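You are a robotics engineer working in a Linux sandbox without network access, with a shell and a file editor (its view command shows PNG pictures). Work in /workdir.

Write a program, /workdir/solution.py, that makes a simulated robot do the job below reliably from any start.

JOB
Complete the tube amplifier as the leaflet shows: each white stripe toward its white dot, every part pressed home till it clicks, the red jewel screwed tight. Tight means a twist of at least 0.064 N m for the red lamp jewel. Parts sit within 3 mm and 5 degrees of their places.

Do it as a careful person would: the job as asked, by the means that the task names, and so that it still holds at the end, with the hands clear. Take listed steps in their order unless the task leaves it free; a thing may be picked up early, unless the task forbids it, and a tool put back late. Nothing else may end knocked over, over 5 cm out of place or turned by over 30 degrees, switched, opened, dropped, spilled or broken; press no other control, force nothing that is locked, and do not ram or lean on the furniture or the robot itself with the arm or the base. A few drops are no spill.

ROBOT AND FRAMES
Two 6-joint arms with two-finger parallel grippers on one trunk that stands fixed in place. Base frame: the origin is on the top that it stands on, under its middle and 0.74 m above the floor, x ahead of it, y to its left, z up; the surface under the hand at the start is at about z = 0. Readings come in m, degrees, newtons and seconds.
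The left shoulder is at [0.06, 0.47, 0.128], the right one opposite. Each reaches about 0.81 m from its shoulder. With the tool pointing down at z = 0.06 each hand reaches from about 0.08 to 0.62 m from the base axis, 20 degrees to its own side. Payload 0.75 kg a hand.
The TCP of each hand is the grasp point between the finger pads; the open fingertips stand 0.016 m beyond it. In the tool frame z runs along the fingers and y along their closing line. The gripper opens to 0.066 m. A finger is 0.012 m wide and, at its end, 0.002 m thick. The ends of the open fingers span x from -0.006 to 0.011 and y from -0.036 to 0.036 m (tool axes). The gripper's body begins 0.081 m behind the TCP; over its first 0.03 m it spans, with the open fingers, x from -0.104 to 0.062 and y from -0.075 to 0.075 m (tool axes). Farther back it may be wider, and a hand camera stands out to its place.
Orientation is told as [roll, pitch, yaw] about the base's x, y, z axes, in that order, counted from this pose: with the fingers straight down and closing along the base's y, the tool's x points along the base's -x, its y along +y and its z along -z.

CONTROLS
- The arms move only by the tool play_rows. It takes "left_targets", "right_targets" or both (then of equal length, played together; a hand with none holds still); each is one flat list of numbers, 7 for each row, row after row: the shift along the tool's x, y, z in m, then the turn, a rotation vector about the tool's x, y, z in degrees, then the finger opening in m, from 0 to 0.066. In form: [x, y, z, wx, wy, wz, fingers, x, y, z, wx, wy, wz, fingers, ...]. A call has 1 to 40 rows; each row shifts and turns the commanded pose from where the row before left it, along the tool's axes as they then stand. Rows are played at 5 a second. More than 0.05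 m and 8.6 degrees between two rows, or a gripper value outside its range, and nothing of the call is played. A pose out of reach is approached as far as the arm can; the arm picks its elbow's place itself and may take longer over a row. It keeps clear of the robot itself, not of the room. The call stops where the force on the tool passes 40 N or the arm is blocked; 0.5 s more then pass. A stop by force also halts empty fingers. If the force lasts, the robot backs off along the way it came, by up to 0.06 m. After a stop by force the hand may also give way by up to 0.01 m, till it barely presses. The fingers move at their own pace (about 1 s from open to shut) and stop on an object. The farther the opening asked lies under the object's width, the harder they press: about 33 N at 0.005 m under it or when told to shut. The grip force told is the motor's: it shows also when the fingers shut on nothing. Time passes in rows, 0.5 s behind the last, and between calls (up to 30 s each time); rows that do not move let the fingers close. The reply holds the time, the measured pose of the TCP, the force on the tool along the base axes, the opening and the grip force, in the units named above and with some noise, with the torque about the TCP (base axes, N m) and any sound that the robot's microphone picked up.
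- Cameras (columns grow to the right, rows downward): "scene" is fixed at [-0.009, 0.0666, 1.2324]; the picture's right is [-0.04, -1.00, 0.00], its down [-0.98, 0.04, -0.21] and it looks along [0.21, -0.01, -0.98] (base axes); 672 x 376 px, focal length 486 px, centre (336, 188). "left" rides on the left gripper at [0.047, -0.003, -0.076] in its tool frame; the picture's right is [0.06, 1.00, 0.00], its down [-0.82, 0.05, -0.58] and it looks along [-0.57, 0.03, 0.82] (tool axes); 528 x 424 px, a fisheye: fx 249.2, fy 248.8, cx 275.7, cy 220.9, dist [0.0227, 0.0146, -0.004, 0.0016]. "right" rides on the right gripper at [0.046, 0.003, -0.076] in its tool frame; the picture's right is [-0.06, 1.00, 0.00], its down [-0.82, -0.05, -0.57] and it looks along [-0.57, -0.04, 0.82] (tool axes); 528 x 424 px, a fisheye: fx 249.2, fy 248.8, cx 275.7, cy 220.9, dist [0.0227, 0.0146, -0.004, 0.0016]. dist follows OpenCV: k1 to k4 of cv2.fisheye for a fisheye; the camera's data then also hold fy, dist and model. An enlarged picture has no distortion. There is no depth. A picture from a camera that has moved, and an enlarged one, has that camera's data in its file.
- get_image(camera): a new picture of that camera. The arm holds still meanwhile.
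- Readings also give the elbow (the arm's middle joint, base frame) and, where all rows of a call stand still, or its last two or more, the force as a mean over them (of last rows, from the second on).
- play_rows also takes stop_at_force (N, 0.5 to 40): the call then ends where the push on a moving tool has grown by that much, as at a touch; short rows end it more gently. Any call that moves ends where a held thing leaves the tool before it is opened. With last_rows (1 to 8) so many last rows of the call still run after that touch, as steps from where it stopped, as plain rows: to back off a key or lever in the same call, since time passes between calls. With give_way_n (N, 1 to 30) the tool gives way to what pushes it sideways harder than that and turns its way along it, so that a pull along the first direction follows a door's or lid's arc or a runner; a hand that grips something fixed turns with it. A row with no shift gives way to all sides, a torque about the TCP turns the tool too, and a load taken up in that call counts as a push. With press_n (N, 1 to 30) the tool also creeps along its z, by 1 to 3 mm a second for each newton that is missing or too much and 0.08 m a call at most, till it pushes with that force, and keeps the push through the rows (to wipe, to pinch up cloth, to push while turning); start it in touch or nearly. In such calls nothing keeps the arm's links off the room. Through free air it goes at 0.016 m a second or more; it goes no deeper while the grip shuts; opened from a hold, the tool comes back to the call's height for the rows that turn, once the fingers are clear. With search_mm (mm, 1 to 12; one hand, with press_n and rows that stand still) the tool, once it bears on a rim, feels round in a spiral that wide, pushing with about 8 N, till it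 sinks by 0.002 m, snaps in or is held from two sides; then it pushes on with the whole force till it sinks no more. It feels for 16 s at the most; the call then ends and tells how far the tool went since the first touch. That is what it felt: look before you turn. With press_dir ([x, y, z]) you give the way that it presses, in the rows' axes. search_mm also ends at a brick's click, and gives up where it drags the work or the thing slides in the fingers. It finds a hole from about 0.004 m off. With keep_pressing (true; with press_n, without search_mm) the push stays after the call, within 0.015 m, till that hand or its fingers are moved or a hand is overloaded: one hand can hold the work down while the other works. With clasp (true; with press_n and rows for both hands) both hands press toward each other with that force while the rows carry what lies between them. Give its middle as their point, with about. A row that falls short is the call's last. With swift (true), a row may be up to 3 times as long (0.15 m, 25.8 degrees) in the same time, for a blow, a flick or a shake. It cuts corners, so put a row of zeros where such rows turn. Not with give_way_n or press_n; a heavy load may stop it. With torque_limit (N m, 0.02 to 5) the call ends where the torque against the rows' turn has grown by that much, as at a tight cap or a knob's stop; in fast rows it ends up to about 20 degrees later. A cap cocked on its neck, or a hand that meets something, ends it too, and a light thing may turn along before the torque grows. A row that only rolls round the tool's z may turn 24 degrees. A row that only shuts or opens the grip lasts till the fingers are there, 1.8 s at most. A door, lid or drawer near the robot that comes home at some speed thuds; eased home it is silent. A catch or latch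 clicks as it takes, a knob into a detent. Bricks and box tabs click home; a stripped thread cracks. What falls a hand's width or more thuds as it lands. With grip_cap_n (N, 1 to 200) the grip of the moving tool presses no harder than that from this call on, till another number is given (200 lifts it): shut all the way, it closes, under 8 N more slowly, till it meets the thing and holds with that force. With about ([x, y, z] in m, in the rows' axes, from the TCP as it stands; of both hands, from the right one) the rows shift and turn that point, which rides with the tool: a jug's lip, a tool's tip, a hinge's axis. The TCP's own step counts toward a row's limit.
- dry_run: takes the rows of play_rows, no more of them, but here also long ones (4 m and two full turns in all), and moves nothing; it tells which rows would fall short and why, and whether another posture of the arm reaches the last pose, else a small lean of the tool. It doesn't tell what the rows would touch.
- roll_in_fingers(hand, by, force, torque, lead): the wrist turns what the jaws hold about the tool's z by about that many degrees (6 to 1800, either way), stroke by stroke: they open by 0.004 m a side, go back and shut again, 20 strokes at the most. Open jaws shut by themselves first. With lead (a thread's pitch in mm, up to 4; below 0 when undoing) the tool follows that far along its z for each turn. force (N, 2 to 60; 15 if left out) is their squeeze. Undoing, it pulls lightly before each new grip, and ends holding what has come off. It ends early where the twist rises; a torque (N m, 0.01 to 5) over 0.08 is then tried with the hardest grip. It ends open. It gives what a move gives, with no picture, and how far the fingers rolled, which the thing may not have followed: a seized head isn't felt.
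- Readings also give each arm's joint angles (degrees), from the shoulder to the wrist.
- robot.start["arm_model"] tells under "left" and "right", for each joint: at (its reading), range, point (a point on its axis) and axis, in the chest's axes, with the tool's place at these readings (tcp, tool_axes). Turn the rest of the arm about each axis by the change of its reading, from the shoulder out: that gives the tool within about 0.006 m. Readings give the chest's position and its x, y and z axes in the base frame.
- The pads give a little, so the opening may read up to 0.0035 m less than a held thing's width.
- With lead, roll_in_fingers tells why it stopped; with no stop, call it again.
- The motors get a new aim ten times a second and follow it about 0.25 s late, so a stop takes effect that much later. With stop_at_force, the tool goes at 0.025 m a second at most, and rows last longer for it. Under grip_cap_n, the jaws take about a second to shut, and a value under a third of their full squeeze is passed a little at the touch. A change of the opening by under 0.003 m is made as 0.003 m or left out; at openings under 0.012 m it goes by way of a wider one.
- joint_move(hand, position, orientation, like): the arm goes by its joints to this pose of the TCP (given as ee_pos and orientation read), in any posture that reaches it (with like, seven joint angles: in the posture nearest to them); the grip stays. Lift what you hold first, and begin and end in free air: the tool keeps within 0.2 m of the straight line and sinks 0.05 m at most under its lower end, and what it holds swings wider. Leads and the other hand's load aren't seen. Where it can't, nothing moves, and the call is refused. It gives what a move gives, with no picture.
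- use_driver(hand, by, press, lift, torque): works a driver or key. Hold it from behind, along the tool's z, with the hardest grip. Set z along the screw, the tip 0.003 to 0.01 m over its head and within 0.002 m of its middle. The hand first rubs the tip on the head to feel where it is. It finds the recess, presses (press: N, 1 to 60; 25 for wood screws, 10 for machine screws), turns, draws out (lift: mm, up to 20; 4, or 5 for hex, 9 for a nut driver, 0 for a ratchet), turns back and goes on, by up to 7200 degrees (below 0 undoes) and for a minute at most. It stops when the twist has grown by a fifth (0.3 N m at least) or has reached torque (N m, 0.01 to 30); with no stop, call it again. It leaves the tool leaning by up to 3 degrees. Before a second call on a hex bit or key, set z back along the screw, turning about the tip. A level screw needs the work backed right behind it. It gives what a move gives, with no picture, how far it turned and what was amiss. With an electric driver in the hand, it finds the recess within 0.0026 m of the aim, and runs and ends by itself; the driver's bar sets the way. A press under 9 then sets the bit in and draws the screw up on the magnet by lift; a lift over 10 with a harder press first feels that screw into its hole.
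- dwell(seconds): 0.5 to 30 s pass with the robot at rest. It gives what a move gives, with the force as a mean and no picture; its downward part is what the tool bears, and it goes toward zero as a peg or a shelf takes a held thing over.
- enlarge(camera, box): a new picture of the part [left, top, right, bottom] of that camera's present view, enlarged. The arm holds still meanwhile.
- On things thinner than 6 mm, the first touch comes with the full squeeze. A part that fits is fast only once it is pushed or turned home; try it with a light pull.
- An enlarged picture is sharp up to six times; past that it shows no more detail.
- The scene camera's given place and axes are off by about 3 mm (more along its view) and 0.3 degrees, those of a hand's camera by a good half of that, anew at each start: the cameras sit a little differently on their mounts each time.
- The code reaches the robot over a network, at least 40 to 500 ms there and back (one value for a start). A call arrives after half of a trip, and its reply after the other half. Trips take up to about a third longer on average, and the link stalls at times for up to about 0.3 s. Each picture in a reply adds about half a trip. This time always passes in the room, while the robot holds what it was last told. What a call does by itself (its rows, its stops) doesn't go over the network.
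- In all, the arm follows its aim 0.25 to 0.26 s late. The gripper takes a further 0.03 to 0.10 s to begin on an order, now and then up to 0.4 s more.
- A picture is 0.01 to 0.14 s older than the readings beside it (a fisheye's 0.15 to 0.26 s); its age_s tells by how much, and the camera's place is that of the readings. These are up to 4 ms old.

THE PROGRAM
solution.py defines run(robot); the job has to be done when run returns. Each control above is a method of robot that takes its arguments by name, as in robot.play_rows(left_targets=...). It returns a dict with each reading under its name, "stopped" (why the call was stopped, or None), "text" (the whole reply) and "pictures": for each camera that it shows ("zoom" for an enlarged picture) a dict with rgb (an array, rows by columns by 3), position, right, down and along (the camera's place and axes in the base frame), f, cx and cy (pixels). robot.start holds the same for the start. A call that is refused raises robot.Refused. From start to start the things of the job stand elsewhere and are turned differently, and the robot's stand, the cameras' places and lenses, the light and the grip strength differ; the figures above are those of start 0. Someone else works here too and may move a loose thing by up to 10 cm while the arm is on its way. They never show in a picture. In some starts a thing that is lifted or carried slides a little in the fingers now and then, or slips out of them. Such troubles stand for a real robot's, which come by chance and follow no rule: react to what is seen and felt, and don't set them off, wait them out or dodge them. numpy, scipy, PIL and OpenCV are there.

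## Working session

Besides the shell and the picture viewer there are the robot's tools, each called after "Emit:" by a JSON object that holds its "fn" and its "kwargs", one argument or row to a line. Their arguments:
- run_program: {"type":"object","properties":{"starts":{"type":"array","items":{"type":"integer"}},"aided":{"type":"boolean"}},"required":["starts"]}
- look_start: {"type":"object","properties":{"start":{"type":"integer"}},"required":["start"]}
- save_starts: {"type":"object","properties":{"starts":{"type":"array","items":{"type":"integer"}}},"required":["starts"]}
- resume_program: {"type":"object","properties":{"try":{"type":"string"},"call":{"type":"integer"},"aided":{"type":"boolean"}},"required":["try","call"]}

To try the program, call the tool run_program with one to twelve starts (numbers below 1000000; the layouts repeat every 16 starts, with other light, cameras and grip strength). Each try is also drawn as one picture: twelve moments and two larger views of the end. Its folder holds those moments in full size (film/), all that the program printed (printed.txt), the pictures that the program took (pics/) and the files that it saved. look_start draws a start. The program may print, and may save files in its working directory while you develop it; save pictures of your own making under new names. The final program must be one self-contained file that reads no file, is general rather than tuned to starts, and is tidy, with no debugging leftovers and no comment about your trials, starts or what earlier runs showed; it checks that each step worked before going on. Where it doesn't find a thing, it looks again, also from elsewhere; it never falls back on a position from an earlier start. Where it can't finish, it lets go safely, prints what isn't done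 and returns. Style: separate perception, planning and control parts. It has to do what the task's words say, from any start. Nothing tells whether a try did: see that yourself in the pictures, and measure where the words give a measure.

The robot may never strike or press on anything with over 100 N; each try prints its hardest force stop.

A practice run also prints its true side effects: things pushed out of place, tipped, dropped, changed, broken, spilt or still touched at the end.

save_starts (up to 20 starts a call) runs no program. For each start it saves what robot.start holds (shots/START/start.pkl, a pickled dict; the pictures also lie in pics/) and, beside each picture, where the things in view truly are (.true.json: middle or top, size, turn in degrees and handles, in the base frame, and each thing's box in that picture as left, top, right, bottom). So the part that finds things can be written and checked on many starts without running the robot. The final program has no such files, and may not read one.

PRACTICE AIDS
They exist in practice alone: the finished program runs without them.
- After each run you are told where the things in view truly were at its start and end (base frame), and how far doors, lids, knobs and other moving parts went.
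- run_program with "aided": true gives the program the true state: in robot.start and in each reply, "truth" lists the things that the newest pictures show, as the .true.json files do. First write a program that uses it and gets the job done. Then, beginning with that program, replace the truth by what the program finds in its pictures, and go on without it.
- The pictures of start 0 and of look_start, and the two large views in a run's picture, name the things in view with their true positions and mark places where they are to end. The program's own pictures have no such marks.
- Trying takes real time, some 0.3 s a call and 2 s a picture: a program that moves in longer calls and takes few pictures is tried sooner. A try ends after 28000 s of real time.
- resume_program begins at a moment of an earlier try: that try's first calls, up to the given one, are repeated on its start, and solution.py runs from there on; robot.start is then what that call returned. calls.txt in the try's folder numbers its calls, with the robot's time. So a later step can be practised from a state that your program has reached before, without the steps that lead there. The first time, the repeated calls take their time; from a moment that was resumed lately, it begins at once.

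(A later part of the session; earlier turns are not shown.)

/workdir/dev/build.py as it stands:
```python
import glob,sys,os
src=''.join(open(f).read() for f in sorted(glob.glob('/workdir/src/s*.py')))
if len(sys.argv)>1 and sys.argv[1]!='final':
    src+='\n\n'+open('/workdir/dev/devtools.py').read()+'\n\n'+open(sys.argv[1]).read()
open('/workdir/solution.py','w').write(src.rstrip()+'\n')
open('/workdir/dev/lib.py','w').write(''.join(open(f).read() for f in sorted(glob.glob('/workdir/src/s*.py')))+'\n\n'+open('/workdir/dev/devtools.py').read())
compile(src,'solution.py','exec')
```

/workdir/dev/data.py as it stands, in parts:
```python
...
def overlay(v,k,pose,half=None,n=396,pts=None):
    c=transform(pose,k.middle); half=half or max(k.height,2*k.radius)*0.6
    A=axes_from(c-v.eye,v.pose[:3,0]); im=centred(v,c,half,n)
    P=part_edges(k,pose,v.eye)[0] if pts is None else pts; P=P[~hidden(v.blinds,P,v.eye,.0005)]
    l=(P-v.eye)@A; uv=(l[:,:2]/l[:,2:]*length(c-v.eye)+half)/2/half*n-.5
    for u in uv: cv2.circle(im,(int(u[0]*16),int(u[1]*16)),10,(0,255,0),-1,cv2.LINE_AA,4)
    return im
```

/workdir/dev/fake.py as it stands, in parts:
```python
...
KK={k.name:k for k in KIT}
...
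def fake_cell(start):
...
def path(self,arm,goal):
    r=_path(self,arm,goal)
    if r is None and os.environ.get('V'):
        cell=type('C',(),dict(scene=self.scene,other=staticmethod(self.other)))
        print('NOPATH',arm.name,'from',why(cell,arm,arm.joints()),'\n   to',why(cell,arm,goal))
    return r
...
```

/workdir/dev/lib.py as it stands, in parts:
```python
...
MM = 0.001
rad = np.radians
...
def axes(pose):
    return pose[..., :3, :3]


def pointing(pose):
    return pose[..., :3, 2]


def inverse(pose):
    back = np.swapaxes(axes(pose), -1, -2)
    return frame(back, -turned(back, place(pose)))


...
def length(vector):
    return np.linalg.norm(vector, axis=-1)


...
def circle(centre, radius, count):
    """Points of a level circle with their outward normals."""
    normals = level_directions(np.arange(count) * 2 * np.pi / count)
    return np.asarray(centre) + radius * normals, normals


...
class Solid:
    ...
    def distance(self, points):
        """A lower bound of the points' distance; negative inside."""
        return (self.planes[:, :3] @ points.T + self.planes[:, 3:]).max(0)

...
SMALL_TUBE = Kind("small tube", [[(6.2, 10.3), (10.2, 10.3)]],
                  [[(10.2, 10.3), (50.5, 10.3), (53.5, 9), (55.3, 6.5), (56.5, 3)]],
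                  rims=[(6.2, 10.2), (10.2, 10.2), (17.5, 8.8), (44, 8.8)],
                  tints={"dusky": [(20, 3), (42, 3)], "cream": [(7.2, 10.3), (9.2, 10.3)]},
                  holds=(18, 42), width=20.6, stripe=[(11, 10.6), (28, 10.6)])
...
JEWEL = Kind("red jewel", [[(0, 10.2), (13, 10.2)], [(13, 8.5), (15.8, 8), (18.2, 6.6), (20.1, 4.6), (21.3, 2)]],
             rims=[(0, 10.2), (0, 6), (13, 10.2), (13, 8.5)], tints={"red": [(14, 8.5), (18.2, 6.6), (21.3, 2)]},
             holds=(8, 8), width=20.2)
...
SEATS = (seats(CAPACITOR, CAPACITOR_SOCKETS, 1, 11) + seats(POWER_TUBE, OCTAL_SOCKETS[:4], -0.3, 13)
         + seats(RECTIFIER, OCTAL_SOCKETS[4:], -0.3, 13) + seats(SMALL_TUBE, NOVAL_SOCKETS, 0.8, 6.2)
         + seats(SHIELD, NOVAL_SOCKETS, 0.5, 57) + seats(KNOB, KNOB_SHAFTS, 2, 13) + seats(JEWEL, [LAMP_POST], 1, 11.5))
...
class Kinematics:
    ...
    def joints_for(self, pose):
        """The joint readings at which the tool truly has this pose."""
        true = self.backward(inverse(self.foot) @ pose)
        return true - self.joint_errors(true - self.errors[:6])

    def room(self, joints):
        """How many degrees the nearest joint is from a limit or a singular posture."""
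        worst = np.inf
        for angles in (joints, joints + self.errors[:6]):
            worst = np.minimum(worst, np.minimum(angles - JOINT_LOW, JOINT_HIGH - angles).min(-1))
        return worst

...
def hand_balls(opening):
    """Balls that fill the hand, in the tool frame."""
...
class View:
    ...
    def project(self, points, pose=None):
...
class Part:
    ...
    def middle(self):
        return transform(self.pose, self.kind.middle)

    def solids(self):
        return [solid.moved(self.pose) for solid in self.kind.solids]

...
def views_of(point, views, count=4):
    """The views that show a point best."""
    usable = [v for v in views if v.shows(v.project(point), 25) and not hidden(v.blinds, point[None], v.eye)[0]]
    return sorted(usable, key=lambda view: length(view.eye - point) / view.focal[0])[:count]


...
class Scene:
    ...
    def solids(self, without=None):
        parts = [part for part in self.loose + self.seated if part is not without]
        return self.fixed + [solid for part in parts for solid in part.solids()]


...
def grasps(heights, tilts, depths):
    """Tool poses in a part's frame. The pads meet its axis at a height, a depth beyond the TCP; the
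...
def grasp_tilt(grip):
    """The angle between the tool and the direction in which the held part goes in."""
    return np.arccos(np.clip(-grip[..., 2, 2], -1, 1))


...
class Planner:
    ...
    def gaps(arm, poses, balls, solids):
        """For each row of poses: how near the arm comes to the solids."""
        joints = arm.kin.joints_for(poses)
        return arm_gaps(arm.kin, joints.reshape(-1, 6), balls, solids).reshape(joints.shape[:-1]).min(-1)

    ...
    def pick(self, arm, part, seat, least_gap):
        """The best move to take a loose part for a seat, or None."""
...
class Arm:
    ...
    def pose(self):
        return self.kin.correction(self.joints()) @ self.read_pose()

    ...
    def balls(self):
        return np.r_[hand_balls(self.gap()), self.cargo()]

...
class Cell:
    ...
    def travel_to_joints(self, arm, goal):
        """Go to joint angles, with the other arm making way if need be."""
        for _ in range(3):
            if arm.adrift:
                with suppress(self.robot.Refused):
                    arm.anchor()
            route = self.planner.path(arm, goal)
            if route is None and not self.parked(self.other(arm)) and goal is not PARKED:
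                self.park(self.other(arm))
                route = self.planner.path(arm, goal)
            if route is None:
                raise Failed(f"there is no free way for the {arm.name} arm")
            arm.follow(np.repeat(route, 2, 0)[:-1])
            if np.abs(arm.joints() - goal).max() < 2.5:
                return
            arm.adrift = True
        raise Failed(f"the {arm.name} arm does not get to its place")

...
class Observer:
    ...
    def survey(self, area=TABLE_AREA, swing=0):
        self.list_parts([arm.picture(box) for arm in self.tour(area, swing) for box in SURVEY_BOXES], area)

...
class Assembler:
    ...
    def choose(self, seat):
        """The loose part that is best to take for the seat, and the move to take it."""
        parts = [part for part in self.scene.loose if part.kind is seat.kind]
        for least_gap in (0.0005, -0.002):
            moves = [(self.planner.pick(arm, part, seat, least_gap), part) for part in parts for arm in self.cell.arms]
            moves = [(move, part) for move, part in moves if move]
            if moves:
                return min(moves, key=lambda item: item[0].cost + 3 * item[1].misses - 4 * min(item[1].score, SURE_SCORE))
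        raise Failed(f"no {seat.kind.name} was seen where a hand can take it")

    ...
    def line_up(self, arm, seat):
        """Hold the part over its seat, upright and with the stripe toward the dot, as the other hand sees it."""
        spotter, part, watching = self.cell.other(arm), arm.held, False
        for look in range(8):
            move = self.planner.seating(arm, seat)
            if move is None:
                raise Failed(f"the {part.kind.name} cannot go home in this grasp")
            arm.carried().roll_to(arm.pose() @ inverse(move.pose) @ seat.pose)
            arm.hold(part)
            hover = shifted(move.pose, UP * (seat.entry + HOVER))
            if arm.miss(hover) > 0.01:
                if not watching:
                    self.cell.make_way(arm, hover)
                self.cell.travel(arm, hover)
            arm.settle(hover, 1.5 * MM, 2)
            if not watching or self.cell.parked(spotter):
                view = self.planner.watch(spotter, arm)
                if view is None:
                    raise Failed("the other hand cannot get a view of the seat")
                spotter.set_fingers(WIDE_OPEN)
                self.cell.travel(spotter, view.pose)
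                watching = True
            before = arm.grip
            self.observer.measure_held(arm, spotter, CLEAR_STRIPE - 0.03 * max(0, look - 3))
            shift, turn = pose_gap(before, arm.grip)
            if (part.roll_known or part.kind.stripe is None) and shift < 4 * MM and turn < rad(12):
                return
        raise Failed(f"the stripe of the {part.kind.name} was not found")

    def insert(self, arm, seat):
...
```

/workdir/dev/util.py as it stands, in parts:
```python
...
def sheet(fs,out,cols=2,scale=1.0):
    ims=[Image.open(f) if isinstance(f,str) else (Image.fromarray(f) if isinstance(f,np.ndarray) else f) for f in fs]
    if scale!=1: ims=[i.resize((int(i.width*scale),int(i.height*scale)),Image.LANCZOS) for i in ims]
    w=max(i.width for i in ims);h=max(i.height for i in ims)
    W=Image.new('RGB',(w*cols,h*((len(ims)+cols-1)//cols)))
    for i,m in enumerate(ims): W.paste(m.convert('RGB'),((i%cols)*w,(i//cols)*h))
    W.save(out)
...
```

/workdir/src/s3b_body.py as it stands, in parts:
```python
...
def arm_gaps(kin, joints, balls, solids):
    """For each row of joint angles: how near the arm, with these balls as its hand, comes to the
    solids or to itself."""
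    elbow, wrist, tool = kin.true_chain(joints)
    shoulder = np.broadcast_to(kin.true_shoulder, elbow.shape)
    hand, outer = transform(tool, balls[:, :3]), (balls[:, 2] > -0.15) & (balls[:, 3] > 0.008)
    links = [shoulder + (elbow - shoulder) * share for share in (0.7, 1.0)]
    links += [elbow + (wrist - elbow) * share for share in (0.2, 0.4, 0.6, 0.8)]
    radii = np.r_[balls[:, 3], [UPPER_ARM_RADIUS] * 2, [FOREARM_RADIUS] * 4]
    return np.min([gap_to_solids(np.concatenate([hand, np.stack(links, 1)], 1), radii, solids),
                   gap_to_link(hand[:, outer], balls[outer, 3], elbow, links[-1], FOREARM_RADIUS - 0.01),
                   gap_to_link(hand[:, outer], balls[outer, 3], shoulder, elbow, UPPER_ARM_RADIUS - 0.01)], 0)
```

```bash
cd /workdir; python3 - <<'E'
def sub(f,a,b,n=1):
    s=open(f).read(); assert a in s,(f,a); open(f,'w').write(s.replace(a,b,n))
f='/workdir/src/s3b_body.py'
sub(f,'''(balls[:, 2] > -0.15) & (balls[:, 3] > 0.008)''','''(balls[:, 3] > 0.008) & (balls[:, 3] < 0.02)''')
sub(f,'''FOREARM_RADIUS - 0.01),''','''FOREARM_RADIUS - 0.022),''')
sub(f,'''UPPER_ARM_RADIUS - 0.01)], 0)''','''UPPER_ARM_RADIUS - 0.022)], 0)''')
E
python3 dev/build.py final; cd dev; (V=1 timeout 550 python3 fake.py 0 1 2 3 4 5 6 7 > /tmp/a.txt 2>&1 & V=1 timeout 550 python3 fake.py 8 9 14 12 13 > /tmp/b.txt 2>&1; wait); cat /tmp/a.txt /tmp/b.txt | grep -v "^  File\|^    " | sed 's/was seen where a hand can take it//g; s/the other hand cannot get a view of the seat/view/g; s/there is no free way for the/way/g'
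```

```text
0 cpu 42 t 1253 calls 600 |cap L3.8 h3.0 h1.4 s0.0 |cap L4.1 h3.3 h1.5 s0.0 |tub L0.9 s0.0 |tub L4.1 h4.1 h1.4 s0.0 |tub L4.4 h3.8 h1.3 s0.0 |tub L4.5 h5.2 h2.1 s0.2 |rec L3.5 h2.8 s0.1 |tub R2.8 h4.1 s0.0 |tub R3.2 h6.9 h3.3 h3.2 s0.0 |tub R5.0 h2.8 FAIL(view) FAIL(view) FAIL(view) |shi R3.0 h1.3 s0.0 |shi R3.5 h2.7 s0.0 |shi L4.1 s2.6 |kno L1.6 FAIL(view) s0.2 |kno R1.7 s0.4 |kno R1.5 s0.4 |jew R6.2 put R6.1 put R5.7 put R5.7 FAIL(there is no free place for the red jewel) put R5.7 put R5.9 put R6.1 put R5.7 FAIL(there is no free place for the red jewel) put R5.7 put R5.7 put R5.5 put R6.0 FAIL(there is no free place for the red jewel)
1 cpu 28 t 1044 calls 475 |cap L3.8 h3.5 h1.7 s0.0 |cap L5.2 h3.3 h1.3 s0.0 |tub L0.8 s0.0 |tub L4.0 h4.5 h1.8 s0.0 |tub L4.2 h4.3 h1.4 s0.0 |tub L4.6 h4.2 h2.4 s0.0 |rec L3.4 h2.5 s0.4 |tub R3.2 h4.0 s0.0 |tub R3.3 h4.0 s0.0 |tub R3.6 h4.0 s0.0 |shi R2.3 h1.3 s0.0 |shi R2.3 h1.3 s0.0 |shi L3.8 s2.6 |kno L1.9 s0.4 |kno R1.7 s0.4 |kno R1.9 s0.4 |jew R2.3 s0.9
2 cpu 25 t 909 calls 415 |cap L2.8 h2.3 s0.6 |cap L2.4 h1.9 s0.2 |tub L0.9 s0.0 |tub L4.1 h4.6 h1.5 s0.0 |tub L4.2 h4.4 h1.7 s0.0 |tub L2.8 h2.6 s0.2 |rec L3.1 h1.6 s0.0 |tub R2.6 h4.1 s0.3 |tub R2.8 h4.2 s0.0 |tub R3.7 h4.1 s0.0 |shi R2.4 h1.5 s0.0 |shi R2.8 h1.2 s0.0 |shi R1.3 s0.6 |kno R1.5 s0.2 |kno R1.1 s0.2 |kno R1.9 s0.4 |jew FAIL(no red jewel ) FAIL(no red jewel ) FAIL(no red jewel )
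3 cpu 26 t 908 calls 435 |cap L2.1 h1.6 s0.0 |cap L4.2 put L2.4 h1.4 s0.0 |tub L0.8 s0.0 |tub L5.0 h5.0 s0.5 |tub L3.6 h2.9 s0.0 |tub L4.0 h3.0 s0.0 |rec L2.6 h1.6 s0.0 |tub R2.8 h3.8 s0.0 |tub R3.1 h3.5 FAIL(view) FAIL(view) FAIL(view) |tub R3.3 put R3.5 h4.0 s0.0 |shi R1.3 s0.6 |shi L2.7 h1.3 s0.2 |shi R2.9 h1.5 s0.2 |kno R1.9 FAIL(view) FAIL(view) FAIL(view) |kno R1.6 s0.2 |kno R2.9 s1.0 |jew R5.5 s4.3
4 cpu 25 t 1070 calls 480 |cap L3.8 h3.5 h1.7 s0.0 |cap L4.2 h3.1 h1.5 s0.0 |tub L0.9 s0.0 |tub L4.1 h4.5 h1.4 s0.0 |tub L4.1 h4.5 h1.7 s0.0 |tub L4.3 h4.3 h1.6 s0.0 |rec L5.2 h4.0 FAIL(the stripe of the brown rectifier was not found) h3.1 h1.2 s0.2 |tub R2.7 h3.9 s0.0 |tub R2.9 h4.1 s0.0 |tub R2.9 h4.1 s0.0 |shi R2.3 h1.1 s0.0 |shi R2.3 h1.1 s0.0 |shi L4.1 s2.6 |kno R3.1 put L1.5 s0.2 |kno R2.3 s0.4 |kno R3.2 s0.3 |jew FAIL(no red jewel ) FAIL(no red jewel ) FAIL(no red jewel )
NOPATH left from q[ 57.  10. 130. 118.  57. -70.] p[-0.169 -0.001  0.153] self 30 [] 
   to q[ 58.  34.  54.  -1.  92. -32.] p[-0.004  0.008  0.159] self 30 ['chassis 15/15', 'fit 2/2']
5 cpu 31 t 998 calls 453 |cap L2.8 h2.2 s0.6 |cap L2.4 h1.7 s0.2 |tub L0.8 s0.0 |tub L4.0 h3.8 h1.4 s0.0 |tub L4.1 h4.3 h2.0 h3.1 h1.4 s0.0 |tub L3.7 h2.6 s0.0 |rec L3.9 h1.9 s0.0 |tub L0.9 s0.0 |tub R3.3 h4.1 s0.0 |tub R4.1 h4.1 s0.2 |shi R2.8 h1.3 s0.0 |shi R3.1 h1.3 s0.0 |shi R1.3 s0.7 |kno R1.3 s0.2 |kno R2.1 s0.2 |kno R2.4 FAIL(view) s0.3 |jew R2.3 s0.7
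6 cpu 22 t 986 calls 451 |cap L3.2 h2.0 s0.6 |cap L2.7 h1.7 s0.2 |tub L0.8 s0.0 |tub L4.4 h4.2 h2.3 s0.0 |tub L5.1 h3.3 h2.0 s0.0 |tub L2.7 h2.1 s0.0 |rec L2.3 h1.6 s0.0 |tub R3.3 h4.2 s0.0 |tub R3.3 h4.0 s0.0 |tub R4.3 h3.8 s0.0 |shi R2.2 h1.2 s0.0 |shi R2.4 s1.5 |shi R2.8 h1.5 s0.0 |kno R0.9 s0.3 |kno R1.2 s0.4 |kno R1.9 s0.4 |jew R2.6 s1.5
NOPATH left from q[ 68.  17. 135. 153.  62. -73.] p[-0.177 -0.119  0.116] self 30 ['fit 11/11'] 
   to q[ 50.  17.  80.  -3.  85. -40.] p[-0.004  0.008  0.159] self 30 ['chassis 15/15', 'fit 2/2']
7 cpu 29 t 1071 calls 483 |cap L3.8 h3.6 h1.5 s0.2 |cap L4.0 h3.0 h1.4 s0.1 |tub L0.8 s0.0 |tub L4.1 h4.1 h2.2 s0.0 |tub L4.3 h4.8 h1.6 s0.0 |tub L4.2 h3.4 h1.9 s0.0 |rec L4.6 h4.2 s0.2 |tub R2.8 h3.8 s0.0 |tub R2.8 h3.9 s0.0 |tub FAIL(no small tube ) FAIL(no small tube ) FAIL(no small tube ) |shi R2.3 h1.3 s0.0 |shi L4.9 h2.7 h1.4 s0.0 |shi L5.5 h2.8 h1.2 s0.0 |kno R2.4 put L1.4 FAIL(view) s0.2 |kno R2.1 s0.5 |kno R2.2 s0.4 |jew R3.3 s1.7
8 cpu 47 t 930 calls 440 |cap L2.7 h1.6 s0.0 |cap L3.9 h2.0 s0.0 |tub L0.8 s0.0 |tub L1.3 s0.4 |tub R0.8 s0.0 |tub L2.6 h2.0 s0.0 |rec L4.5 put L2.6 h1.5 s0.0 |tub R3.2 h4.0 s0.0 |tub R4.0 put R2.8 h4.0 s0.0 |tub R6.9 h4.0 s0.0 |shi R1.3 s0.6 |shi R2.8 h1.5 s0.0 |shi R2.9 h1.3 s0.2 |kno R1.8 FAIL(view) FAIL(view) FAIL(view) |kno R1.7 s0.1 |kno R1.8 s0.3 |jew R3.4 s1.7
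NOPATH left from q[  93.    9.  144. -149.   50.  121.] p[-0.234  0.013  0.099] self 30 [] 
   to q[ 56.  32.  56.   3.  90. -34.] p[-0.004  0.007  0.159] self 30 ['chassis 15/15', 'fit 2/2']
9 cpu 40 t 1065 calls 485 |cap L2.8 h2.4 s0.6 |cap L2.3 h1.9 s0.2 |tub L0.9 s0.0 |tub L4.1 h4.7 h1.9 s0.2 |tub L4.1 h3.9 h1.5 s0.0 |tub L2.5 h2.4 s0.0 |rec L3.1 h1.7 s0.0 |tub R2.8 h4.1 s0.0 |tub R2.8 h3.9 FAIL(the small tube cannot go home in this grasp) h4.0 h1.7 s0.0 |tub R3.5 h3.4 s0.2 |shi R2.7 h1.3 s0.0 |shi R3.0 s1.9 |shi R3.6 h2.3 s0.2 |kno R1.1 s0.1 |kno R0.9 s0.2 |kno R1.8 s0.3 |jew L6.3 put R2.7 s1.6
14 cpu 31 t 915 calls 424 |cap R2.5 h1.7 s0.2 |cap L2.4 h1.6 s0.2 |tub L0.9 s0.0 |tub L4.6 h4.0 h1.4 s0.0 |tub L4.4 h4.9 h1.6 s0.0 |tub L3.8 h2.0 s0.0 |rec L3.3 h1.9 s0.0 |tub L0.9 s0.0 |tub R3.1 h3.7 s0.4 |tub R3.4 h3.9 s0.0 |shi R2.6 h1.5 s0.0 |shi R2.6 s1.7 |shi R3.0 h1.3 s0.0 |kno R1.2 s0.2 |kno R1.1 s0.1 |kno R1.8 FAIL(view) s0.4 |jew R3.7 s0.4
12 cpu 34 t 1006 calls 448 |cap L2.9 h1.9 s0.6 |cap L2.5 h2.0 s0.2 |tub L0.9 s0.0 |tub L4.1 h3.8 h1.3 s0.0 |tub L4.9 h4.4 h2.5 s0.0 |tub L2.8 h2.6 s0.0 |rec L2.5 h1.7 s0.0 |tub R2.8 h4.0 s0.0 |tub R3.1 h4.0 s0.0 |tub R3.3 h7.9 h4.7 h1.9 s0.0 |shi R2.4 h1.1 s0.0 |shi R2.5 h1.2 s0.0 |shi R1.3 s0.6 |kno R1.2 s0.2 |kno R1.4 s0.2 |kno R1.6 s0.4 |jew R3.5 s1.7
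13 cpu 28 t 997 calls 461 |cap L3.9 h3.5 h1.5 s0.0 |cap L4.8 h3.2 h1.6 s0.2 |tub L0.9 s0.0 |tub L4.1 h3.4 h2.3 s0.0 |tub L4.4 h4.4 h1.6 s0.0 |tub L4.7 h4.5 h2.1 s0.0 |rec L2.6 h1.6 s0.3 |tub R2.8 h4.0 s0.0 |tub R3.3 h4.1 s0.0 |tub R4.2 h4.6 s0.2 |shi R2.3 h1.2 s0.0 |shi R3.3 h1.2 s0.0 |shi R2.6 s1.6 |kno L1.0 s0.3 |kno R1.5 s0.2 |kno R2.1 s0.4 |jew R5.0 s4.1
```

```bash
cd /workdir/dev; cat > t21.py <<'E'
from fake import *
for start in map(int,sys.argv[1:]):
    robot,cell=fake_cell(start); P=cell.planner
    cell.scene.seated=[Part(s.kind,s.pose) for s in SEATS[:-1]]
    kind=JEWEL if start!=7 else SMALL_TUBE
    for j in [p for p in cell.scene.loose if p.kind is kind]:
        print(start,j.kind.name,j.middle,pointing(j.pose),round(j.score,2),[(p.kind.name,round(length(p.middle-j.middle),3)) for p in cell.scene.loose if p is not j and length(p.middle-j.middle)<0.07],
          [(np.round(s.high,2),s.distance(j.middle[None]).round(3)) for s in cell.scene.fixed[1:] if s.distance(j.middle[None])<0.06 and s.high[2]>0.03])
    if kind is JEWEL: cell.scene.loose=[j]
    for a in cell.arms:
        print('  ',a.name,length((j.middle-a.kin.true_shoulder)[:2]).round(3),[(lambda m:m and (round(m.cost,1),pointing(m.pose).round(2),round(np.degrees(grasp_tilt(inverse(m.pose)@j.pose)))))(P.pick(a,j,SEATS[-1 if kind is JEWEL else 8],g)) for g in (0.0005,-0.002,-0.01)])
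E
python3 t21.py 0 2 3 4 7 9 13; cd ..; python3 - <<'E'
import sys; sys.path.insert(0,'/workdir/dev')
from fake import *
ims=[]
for s,c in ((0,None),(2,None),(4,None),(7,None),(9,None),(13,None)):
    Z,_=survey(s); F=[Part(KK[n],p,sc) for n,p,sc in pickle.load(open(f'/workdir/data/found{s}.pkl','rb'))]
    j=[p for p in F if p.kind is (JEWEL if s!=7 else SMALL_TUBE)][0 if s!=7 else 1]
    ims.append(overlay(views_of(j.middle,Z)[0],j.kind,j.pose,half=0.09,n=330))
sheet(ims,'/workdir/pics/a.png',3)
E
```

```text
0 red jewel [ 0.1432 -0.2287  0.0104] [ 0.9918 -0.0639 -0.1106] 0.51 [] [(array([0.1 , 0.18, 0.06]), array([0.049])), (array([ 0.36, -0.15,  0.33]), array([0.022]))]
   left 0.716 [None, None, None]
   right 0.563 [(np.float64(6.2), array([-0.11,  0.  , -0.99]), 90), (np.float64(6.0), array([-0.1 ,  0.18, -0.98]), 90), (np.float64(5.4), array([-0.1 ,  0.18, -0.98]), 90)]
2 red jewel [ 0.2282 -0.0951  0.01  ] [ 0.0424 -0.0044  0.9991] 0.58 [] [(array([ 0.37, -0.13,  0.33]), array([0.035]))]
   left 0.75 [None, None, None]
   right 0.658 [None, None, (np.float64(6.5), array([ 0.46,  0.  , -0.89]), 30)]
3 red jewel [ 0.2104 -0.0139  0.0084] [0.0185 0.0393 0.9991] 0.58 [('pointer knob', np.float64(0.065))] []
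   left 0.75 [None, None, None]
   right 0.628 [None, (np.float64(5.5), array([ 0.11,  0.19, -0.98]), 15), (np.float64(4.4), array([ 0.11,  0.19, -0.98]), 15)]
4 red jewel [ 0.2024 -0.0578  0.0081] [0.0375 0.0569 0.9977] 0.6 [] []
   left 0.634 [None, None, (np.float64(4.5), array([ 0.21, -0.14, -0.97]), 15)]
   right 0.733 [None, None, None]
7 small tube [-0.2107 -0.1412  0.01  ] [-0.4253 -0.9046 -0.027 ] 0.54 [] []
7 small tube [ 0.1504 -0.1496  0.0106] [-0.5663 -0.8238  0.0261] 0.53 [] [(array([0.1 , 0.18, 0.06]), array([0.045])), (array([ 0.1 , -0.1 ,  0.13]), array([0.052])), (array([ 0.35, -0.14,  0.33]), array([-0.002]))]
7 small tube [ 0.0576 -0.3441  0.0222] [ 0.1676 -0.983   0.0756] 0.45 [('pointer knob', np.float64(0.067)), ('tube shield', np.float64(0.048))] []
   left 0.771 [None, None, None]
   right 0.43 [(np.float64(4.7), array([ 0.01, -0.07, -1.  ]), 90), (np.float64(4.6), array([ 0.01, -0.07, -1.  ]), 90), (np.float64(4.5), array([ 0.01, -0.07, -1.  ]), 90)]
9 red jewel [ 0.181  -0.035   0.0126] [ 0.0107 -0.0134  0.9999] 0.58 [] []
   left 0.66 [(np.float64(6.3), array([-0.01, -0.49, -0.87]), 30), (np.float64(5.7), array([ 0.16, -0.46, -0.87]), 30), (np.float64(5.2), array([ 0.16, -0.46, -0.87]), 30)]
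   right 0.661 [(np.float64(11.7), array([ 0.13,  0.39, -0.91]), 24), (np.float64(7.0), array([-0.01,  0.51, -0.86]), 30), (np.float64(5.9), array([-0.01,  0.51, -0.86]), 30)]
13 red jewel [ 0.0645 -0.2155  0.0189] [0.0079 0.0318 0.9995] 0.56 [] [(array([0.1 , 0.18, 0.06]), array([0.036])), (array([ 0.1 , -0.1 ,  0.13]), array([0.044]))]
   left 0.703 [None, None, None]
   right 0.49 [None, (np.float64(5.0), array([ 0.04,  0.22, -0.97]), 15), (np.float64(2.8), array([-0.1 ,  0.08, -0.99]), 8)]
```

View /workdir/pics/a.png

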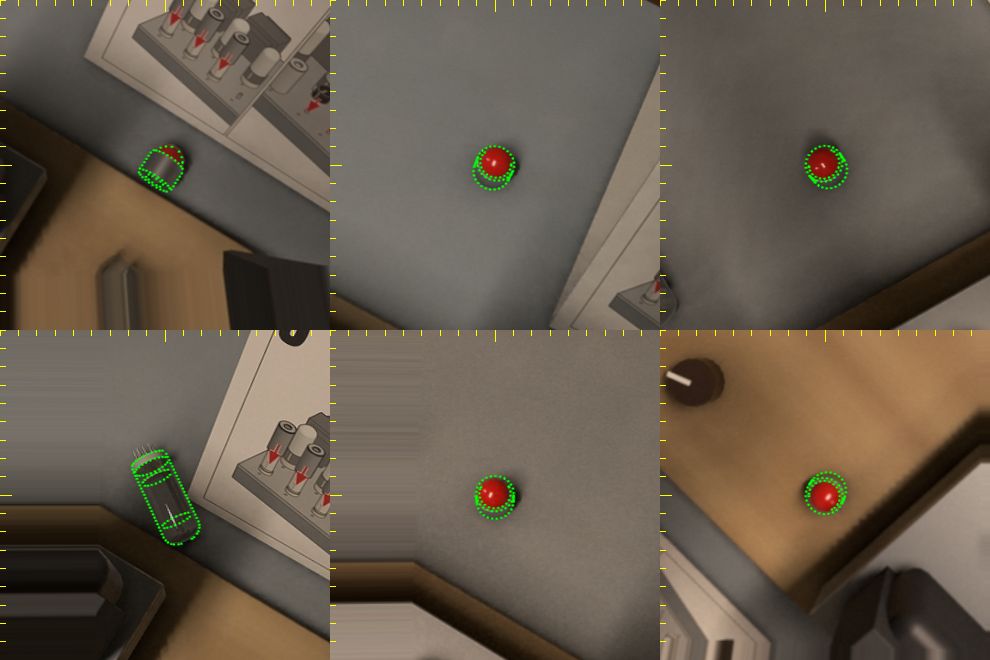

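```bash
cd /workdir/dev; cat > t22.py <<'E'
from fake import *
robot,cell=fake_cell(7); P=cell.planner
j=[p for p in cell.scene.loose if p.kind is SMALL_TUBE and p.middle[0]>0.14][0]
leaf=[s for s in cell.scene.fixed if abs(s.high[2]-0.33)<0.01][0]
print(leaf.corners[:8].round(3))
Z,F=survey(7); ims=[]
for v in sorted([f[0] for f in F],key=lambda v:length(v.eye-[0.15,-0.2,0.3]))[:4]:
    im=cv2.resize(v.rgb,None,fx=1.5,fy=1.5)
    c=leaf.corners[:8]
    for a,b in ((0,2),(0,4),(4,6),(1,3),(1,5)):
        for u in (v.project(np.linspace(c[a],c[b],40))+.5)*1.5: cv2.circle(im,(int(u[0]),int(u[1])),1,(0,255,0),-1)
    ims.append(im[:400])
sheet(ims,'/workdir/pics/a.png',2)
cell.scene.seated=[Part(s.kind,s.pose) for s in SEATS[:7]]
lib.TURNS=72
poses,h,t,d=grasps(np.arange(10,50,4)*MM,rad(np.r_[np.arange(20,161,7),-np.arange(20,161,7)]),np.array([7,10,13])*MM)
poses=j.pose@poses
for a in cell.arms:
    ok=(pointing(poses)[:,2]<-0.4)&(a.kin.room(a.kin.joints_for(poses))>0); idx=np.flatnonzero(ok)
    if not len(idx): continue
    for name,sol in (('all',cell.scene.solids(j)),('no leaflet',[s for s in cell.scene.solids(j) if s is not leaf])):
        g=np.concatenate([P.gaps(a,poses[c,None],hand_balls(0.027),sol) for c in np.array_split(idx,len(idx)//500+1)])
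        print(a.name,name,len(idx))
        for k in np.argsort(-g)[:5]: i=idx[k]; print('   gap %.1f h %.0f tilt %.0f d %.0f'%(g[k]*1e3,h[i]*1e3,np.degrees(t[i]),d[i]*1e3),pointing(poses[i]).round(2),axes(poses[i])[:,0].round(2))
E
python3 t22.py
```

```text
[[ 0.16  -0.602 -0.001]
 [ 0.155 -0.602  0.001]
 [ 0.348 -0.597  0.329]
 [ 0.343 -0.597  0.331]
 [ 0.148 -0.141 -0.001]
 [ 0.143 -0.141  0.001]
 [ 0.337 -0.136  0.329]
 [ 0.331 -0.136  0.331]]
left all 6110
   gap -5.5 h 10 tilt -139 d 13 [-0.17 -0.82 -0.55] [ 0.67  0.31 -0.67]
   gap -6.0 h 10 tilt -139 d 13 [-0.21 -0.79 -0.57] [ 0.62  0.34 -0.7 ]
   gap -6.4 h 10 tilt -132 d 13 [-0.13 -0.74 -0.66] [ 0.65  0.44 -0.63]
   gap -6.6 h 10 tilt -146 d 13 [-0.25 -0.85 -0.46] [ 0.65  0.21 -0.73]
   gap -6.7 h 10 tilt 125 d 13 [-0.05 -0.68 -0.73] [-0.66 -0.53  0.54]
left no leaflet 6110
   gap 1.3 h 18 tilt 118 d 13 [-0.09 -0.53 -0.84] [-0.59 -0.65  0.48]
   gap 1.2 h 14 tilt 118 d 13 [-0.09 -0.53 -0.84] [-0.59 -0.65  0.48]
   gap 1.1 h 10 tilt -118 d 13 [-0.09 -0.53 -0.84] [ 0.59  0.65 -0.48]
   gap 1.1 h 10 tilt 118 d 13 [-0.09 -0.53 -0.84] [-0.59 -0.65  0.48]
   gap 0.8 h 14 tilt -118 d 13 [-0.09 -0.53 -0.84] [ 0.59  0.65 -0.48]
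right all 8873
   gap -6.4 h 46 tilt 34 d 13 [ 0.38  0.73 -0.57] [-0.45 -0.4  -0.8 ]
   gap -6.8 h 46 tilt 41 d 13 [ 0.32  0.67 -0.67] [-0.49 -0.48 -0.73]
   gap -7.1 h 46 tilt 34 d 13 [ 0.34  0.75 -0.56] [-0.5  -0.36 -0.79]
   gap -7.4 h 46 tilt 41 d 13 [ 0.28  0.7  -0.65] [-0.54 -0.45 -0.71]
   gap -7.6 h 46 tilt 34 d 13 [ 0.3   0.78 -0.55] [-0.56 -0.32 -0.76]
right no leaflet 8873
   gap 1.0 h 46 tilt 76 d 13 [-0.21  0.41 -0.89] [-0.64 -0.75 -0.19]
   gap 1.0 h 46 tilt -76 d 13 [-0.21  0.41 -0.89] [0.64 0.75 0.19]
   gap 0.9 h 42 tilt 76 d 13 [-0.21  0.41 -0.89] [-0.64 -0.75 -0.19]
   gap 0.8 h 42 tilt -76 d 13 [-0.21  0.41 -0.89] [0.64 0.75 0.19]
   gap 0.8 h 38 tilt 76 d 13 [-0.21  0.41 -0.89] [-0.64 -0.75 -0.19]
```

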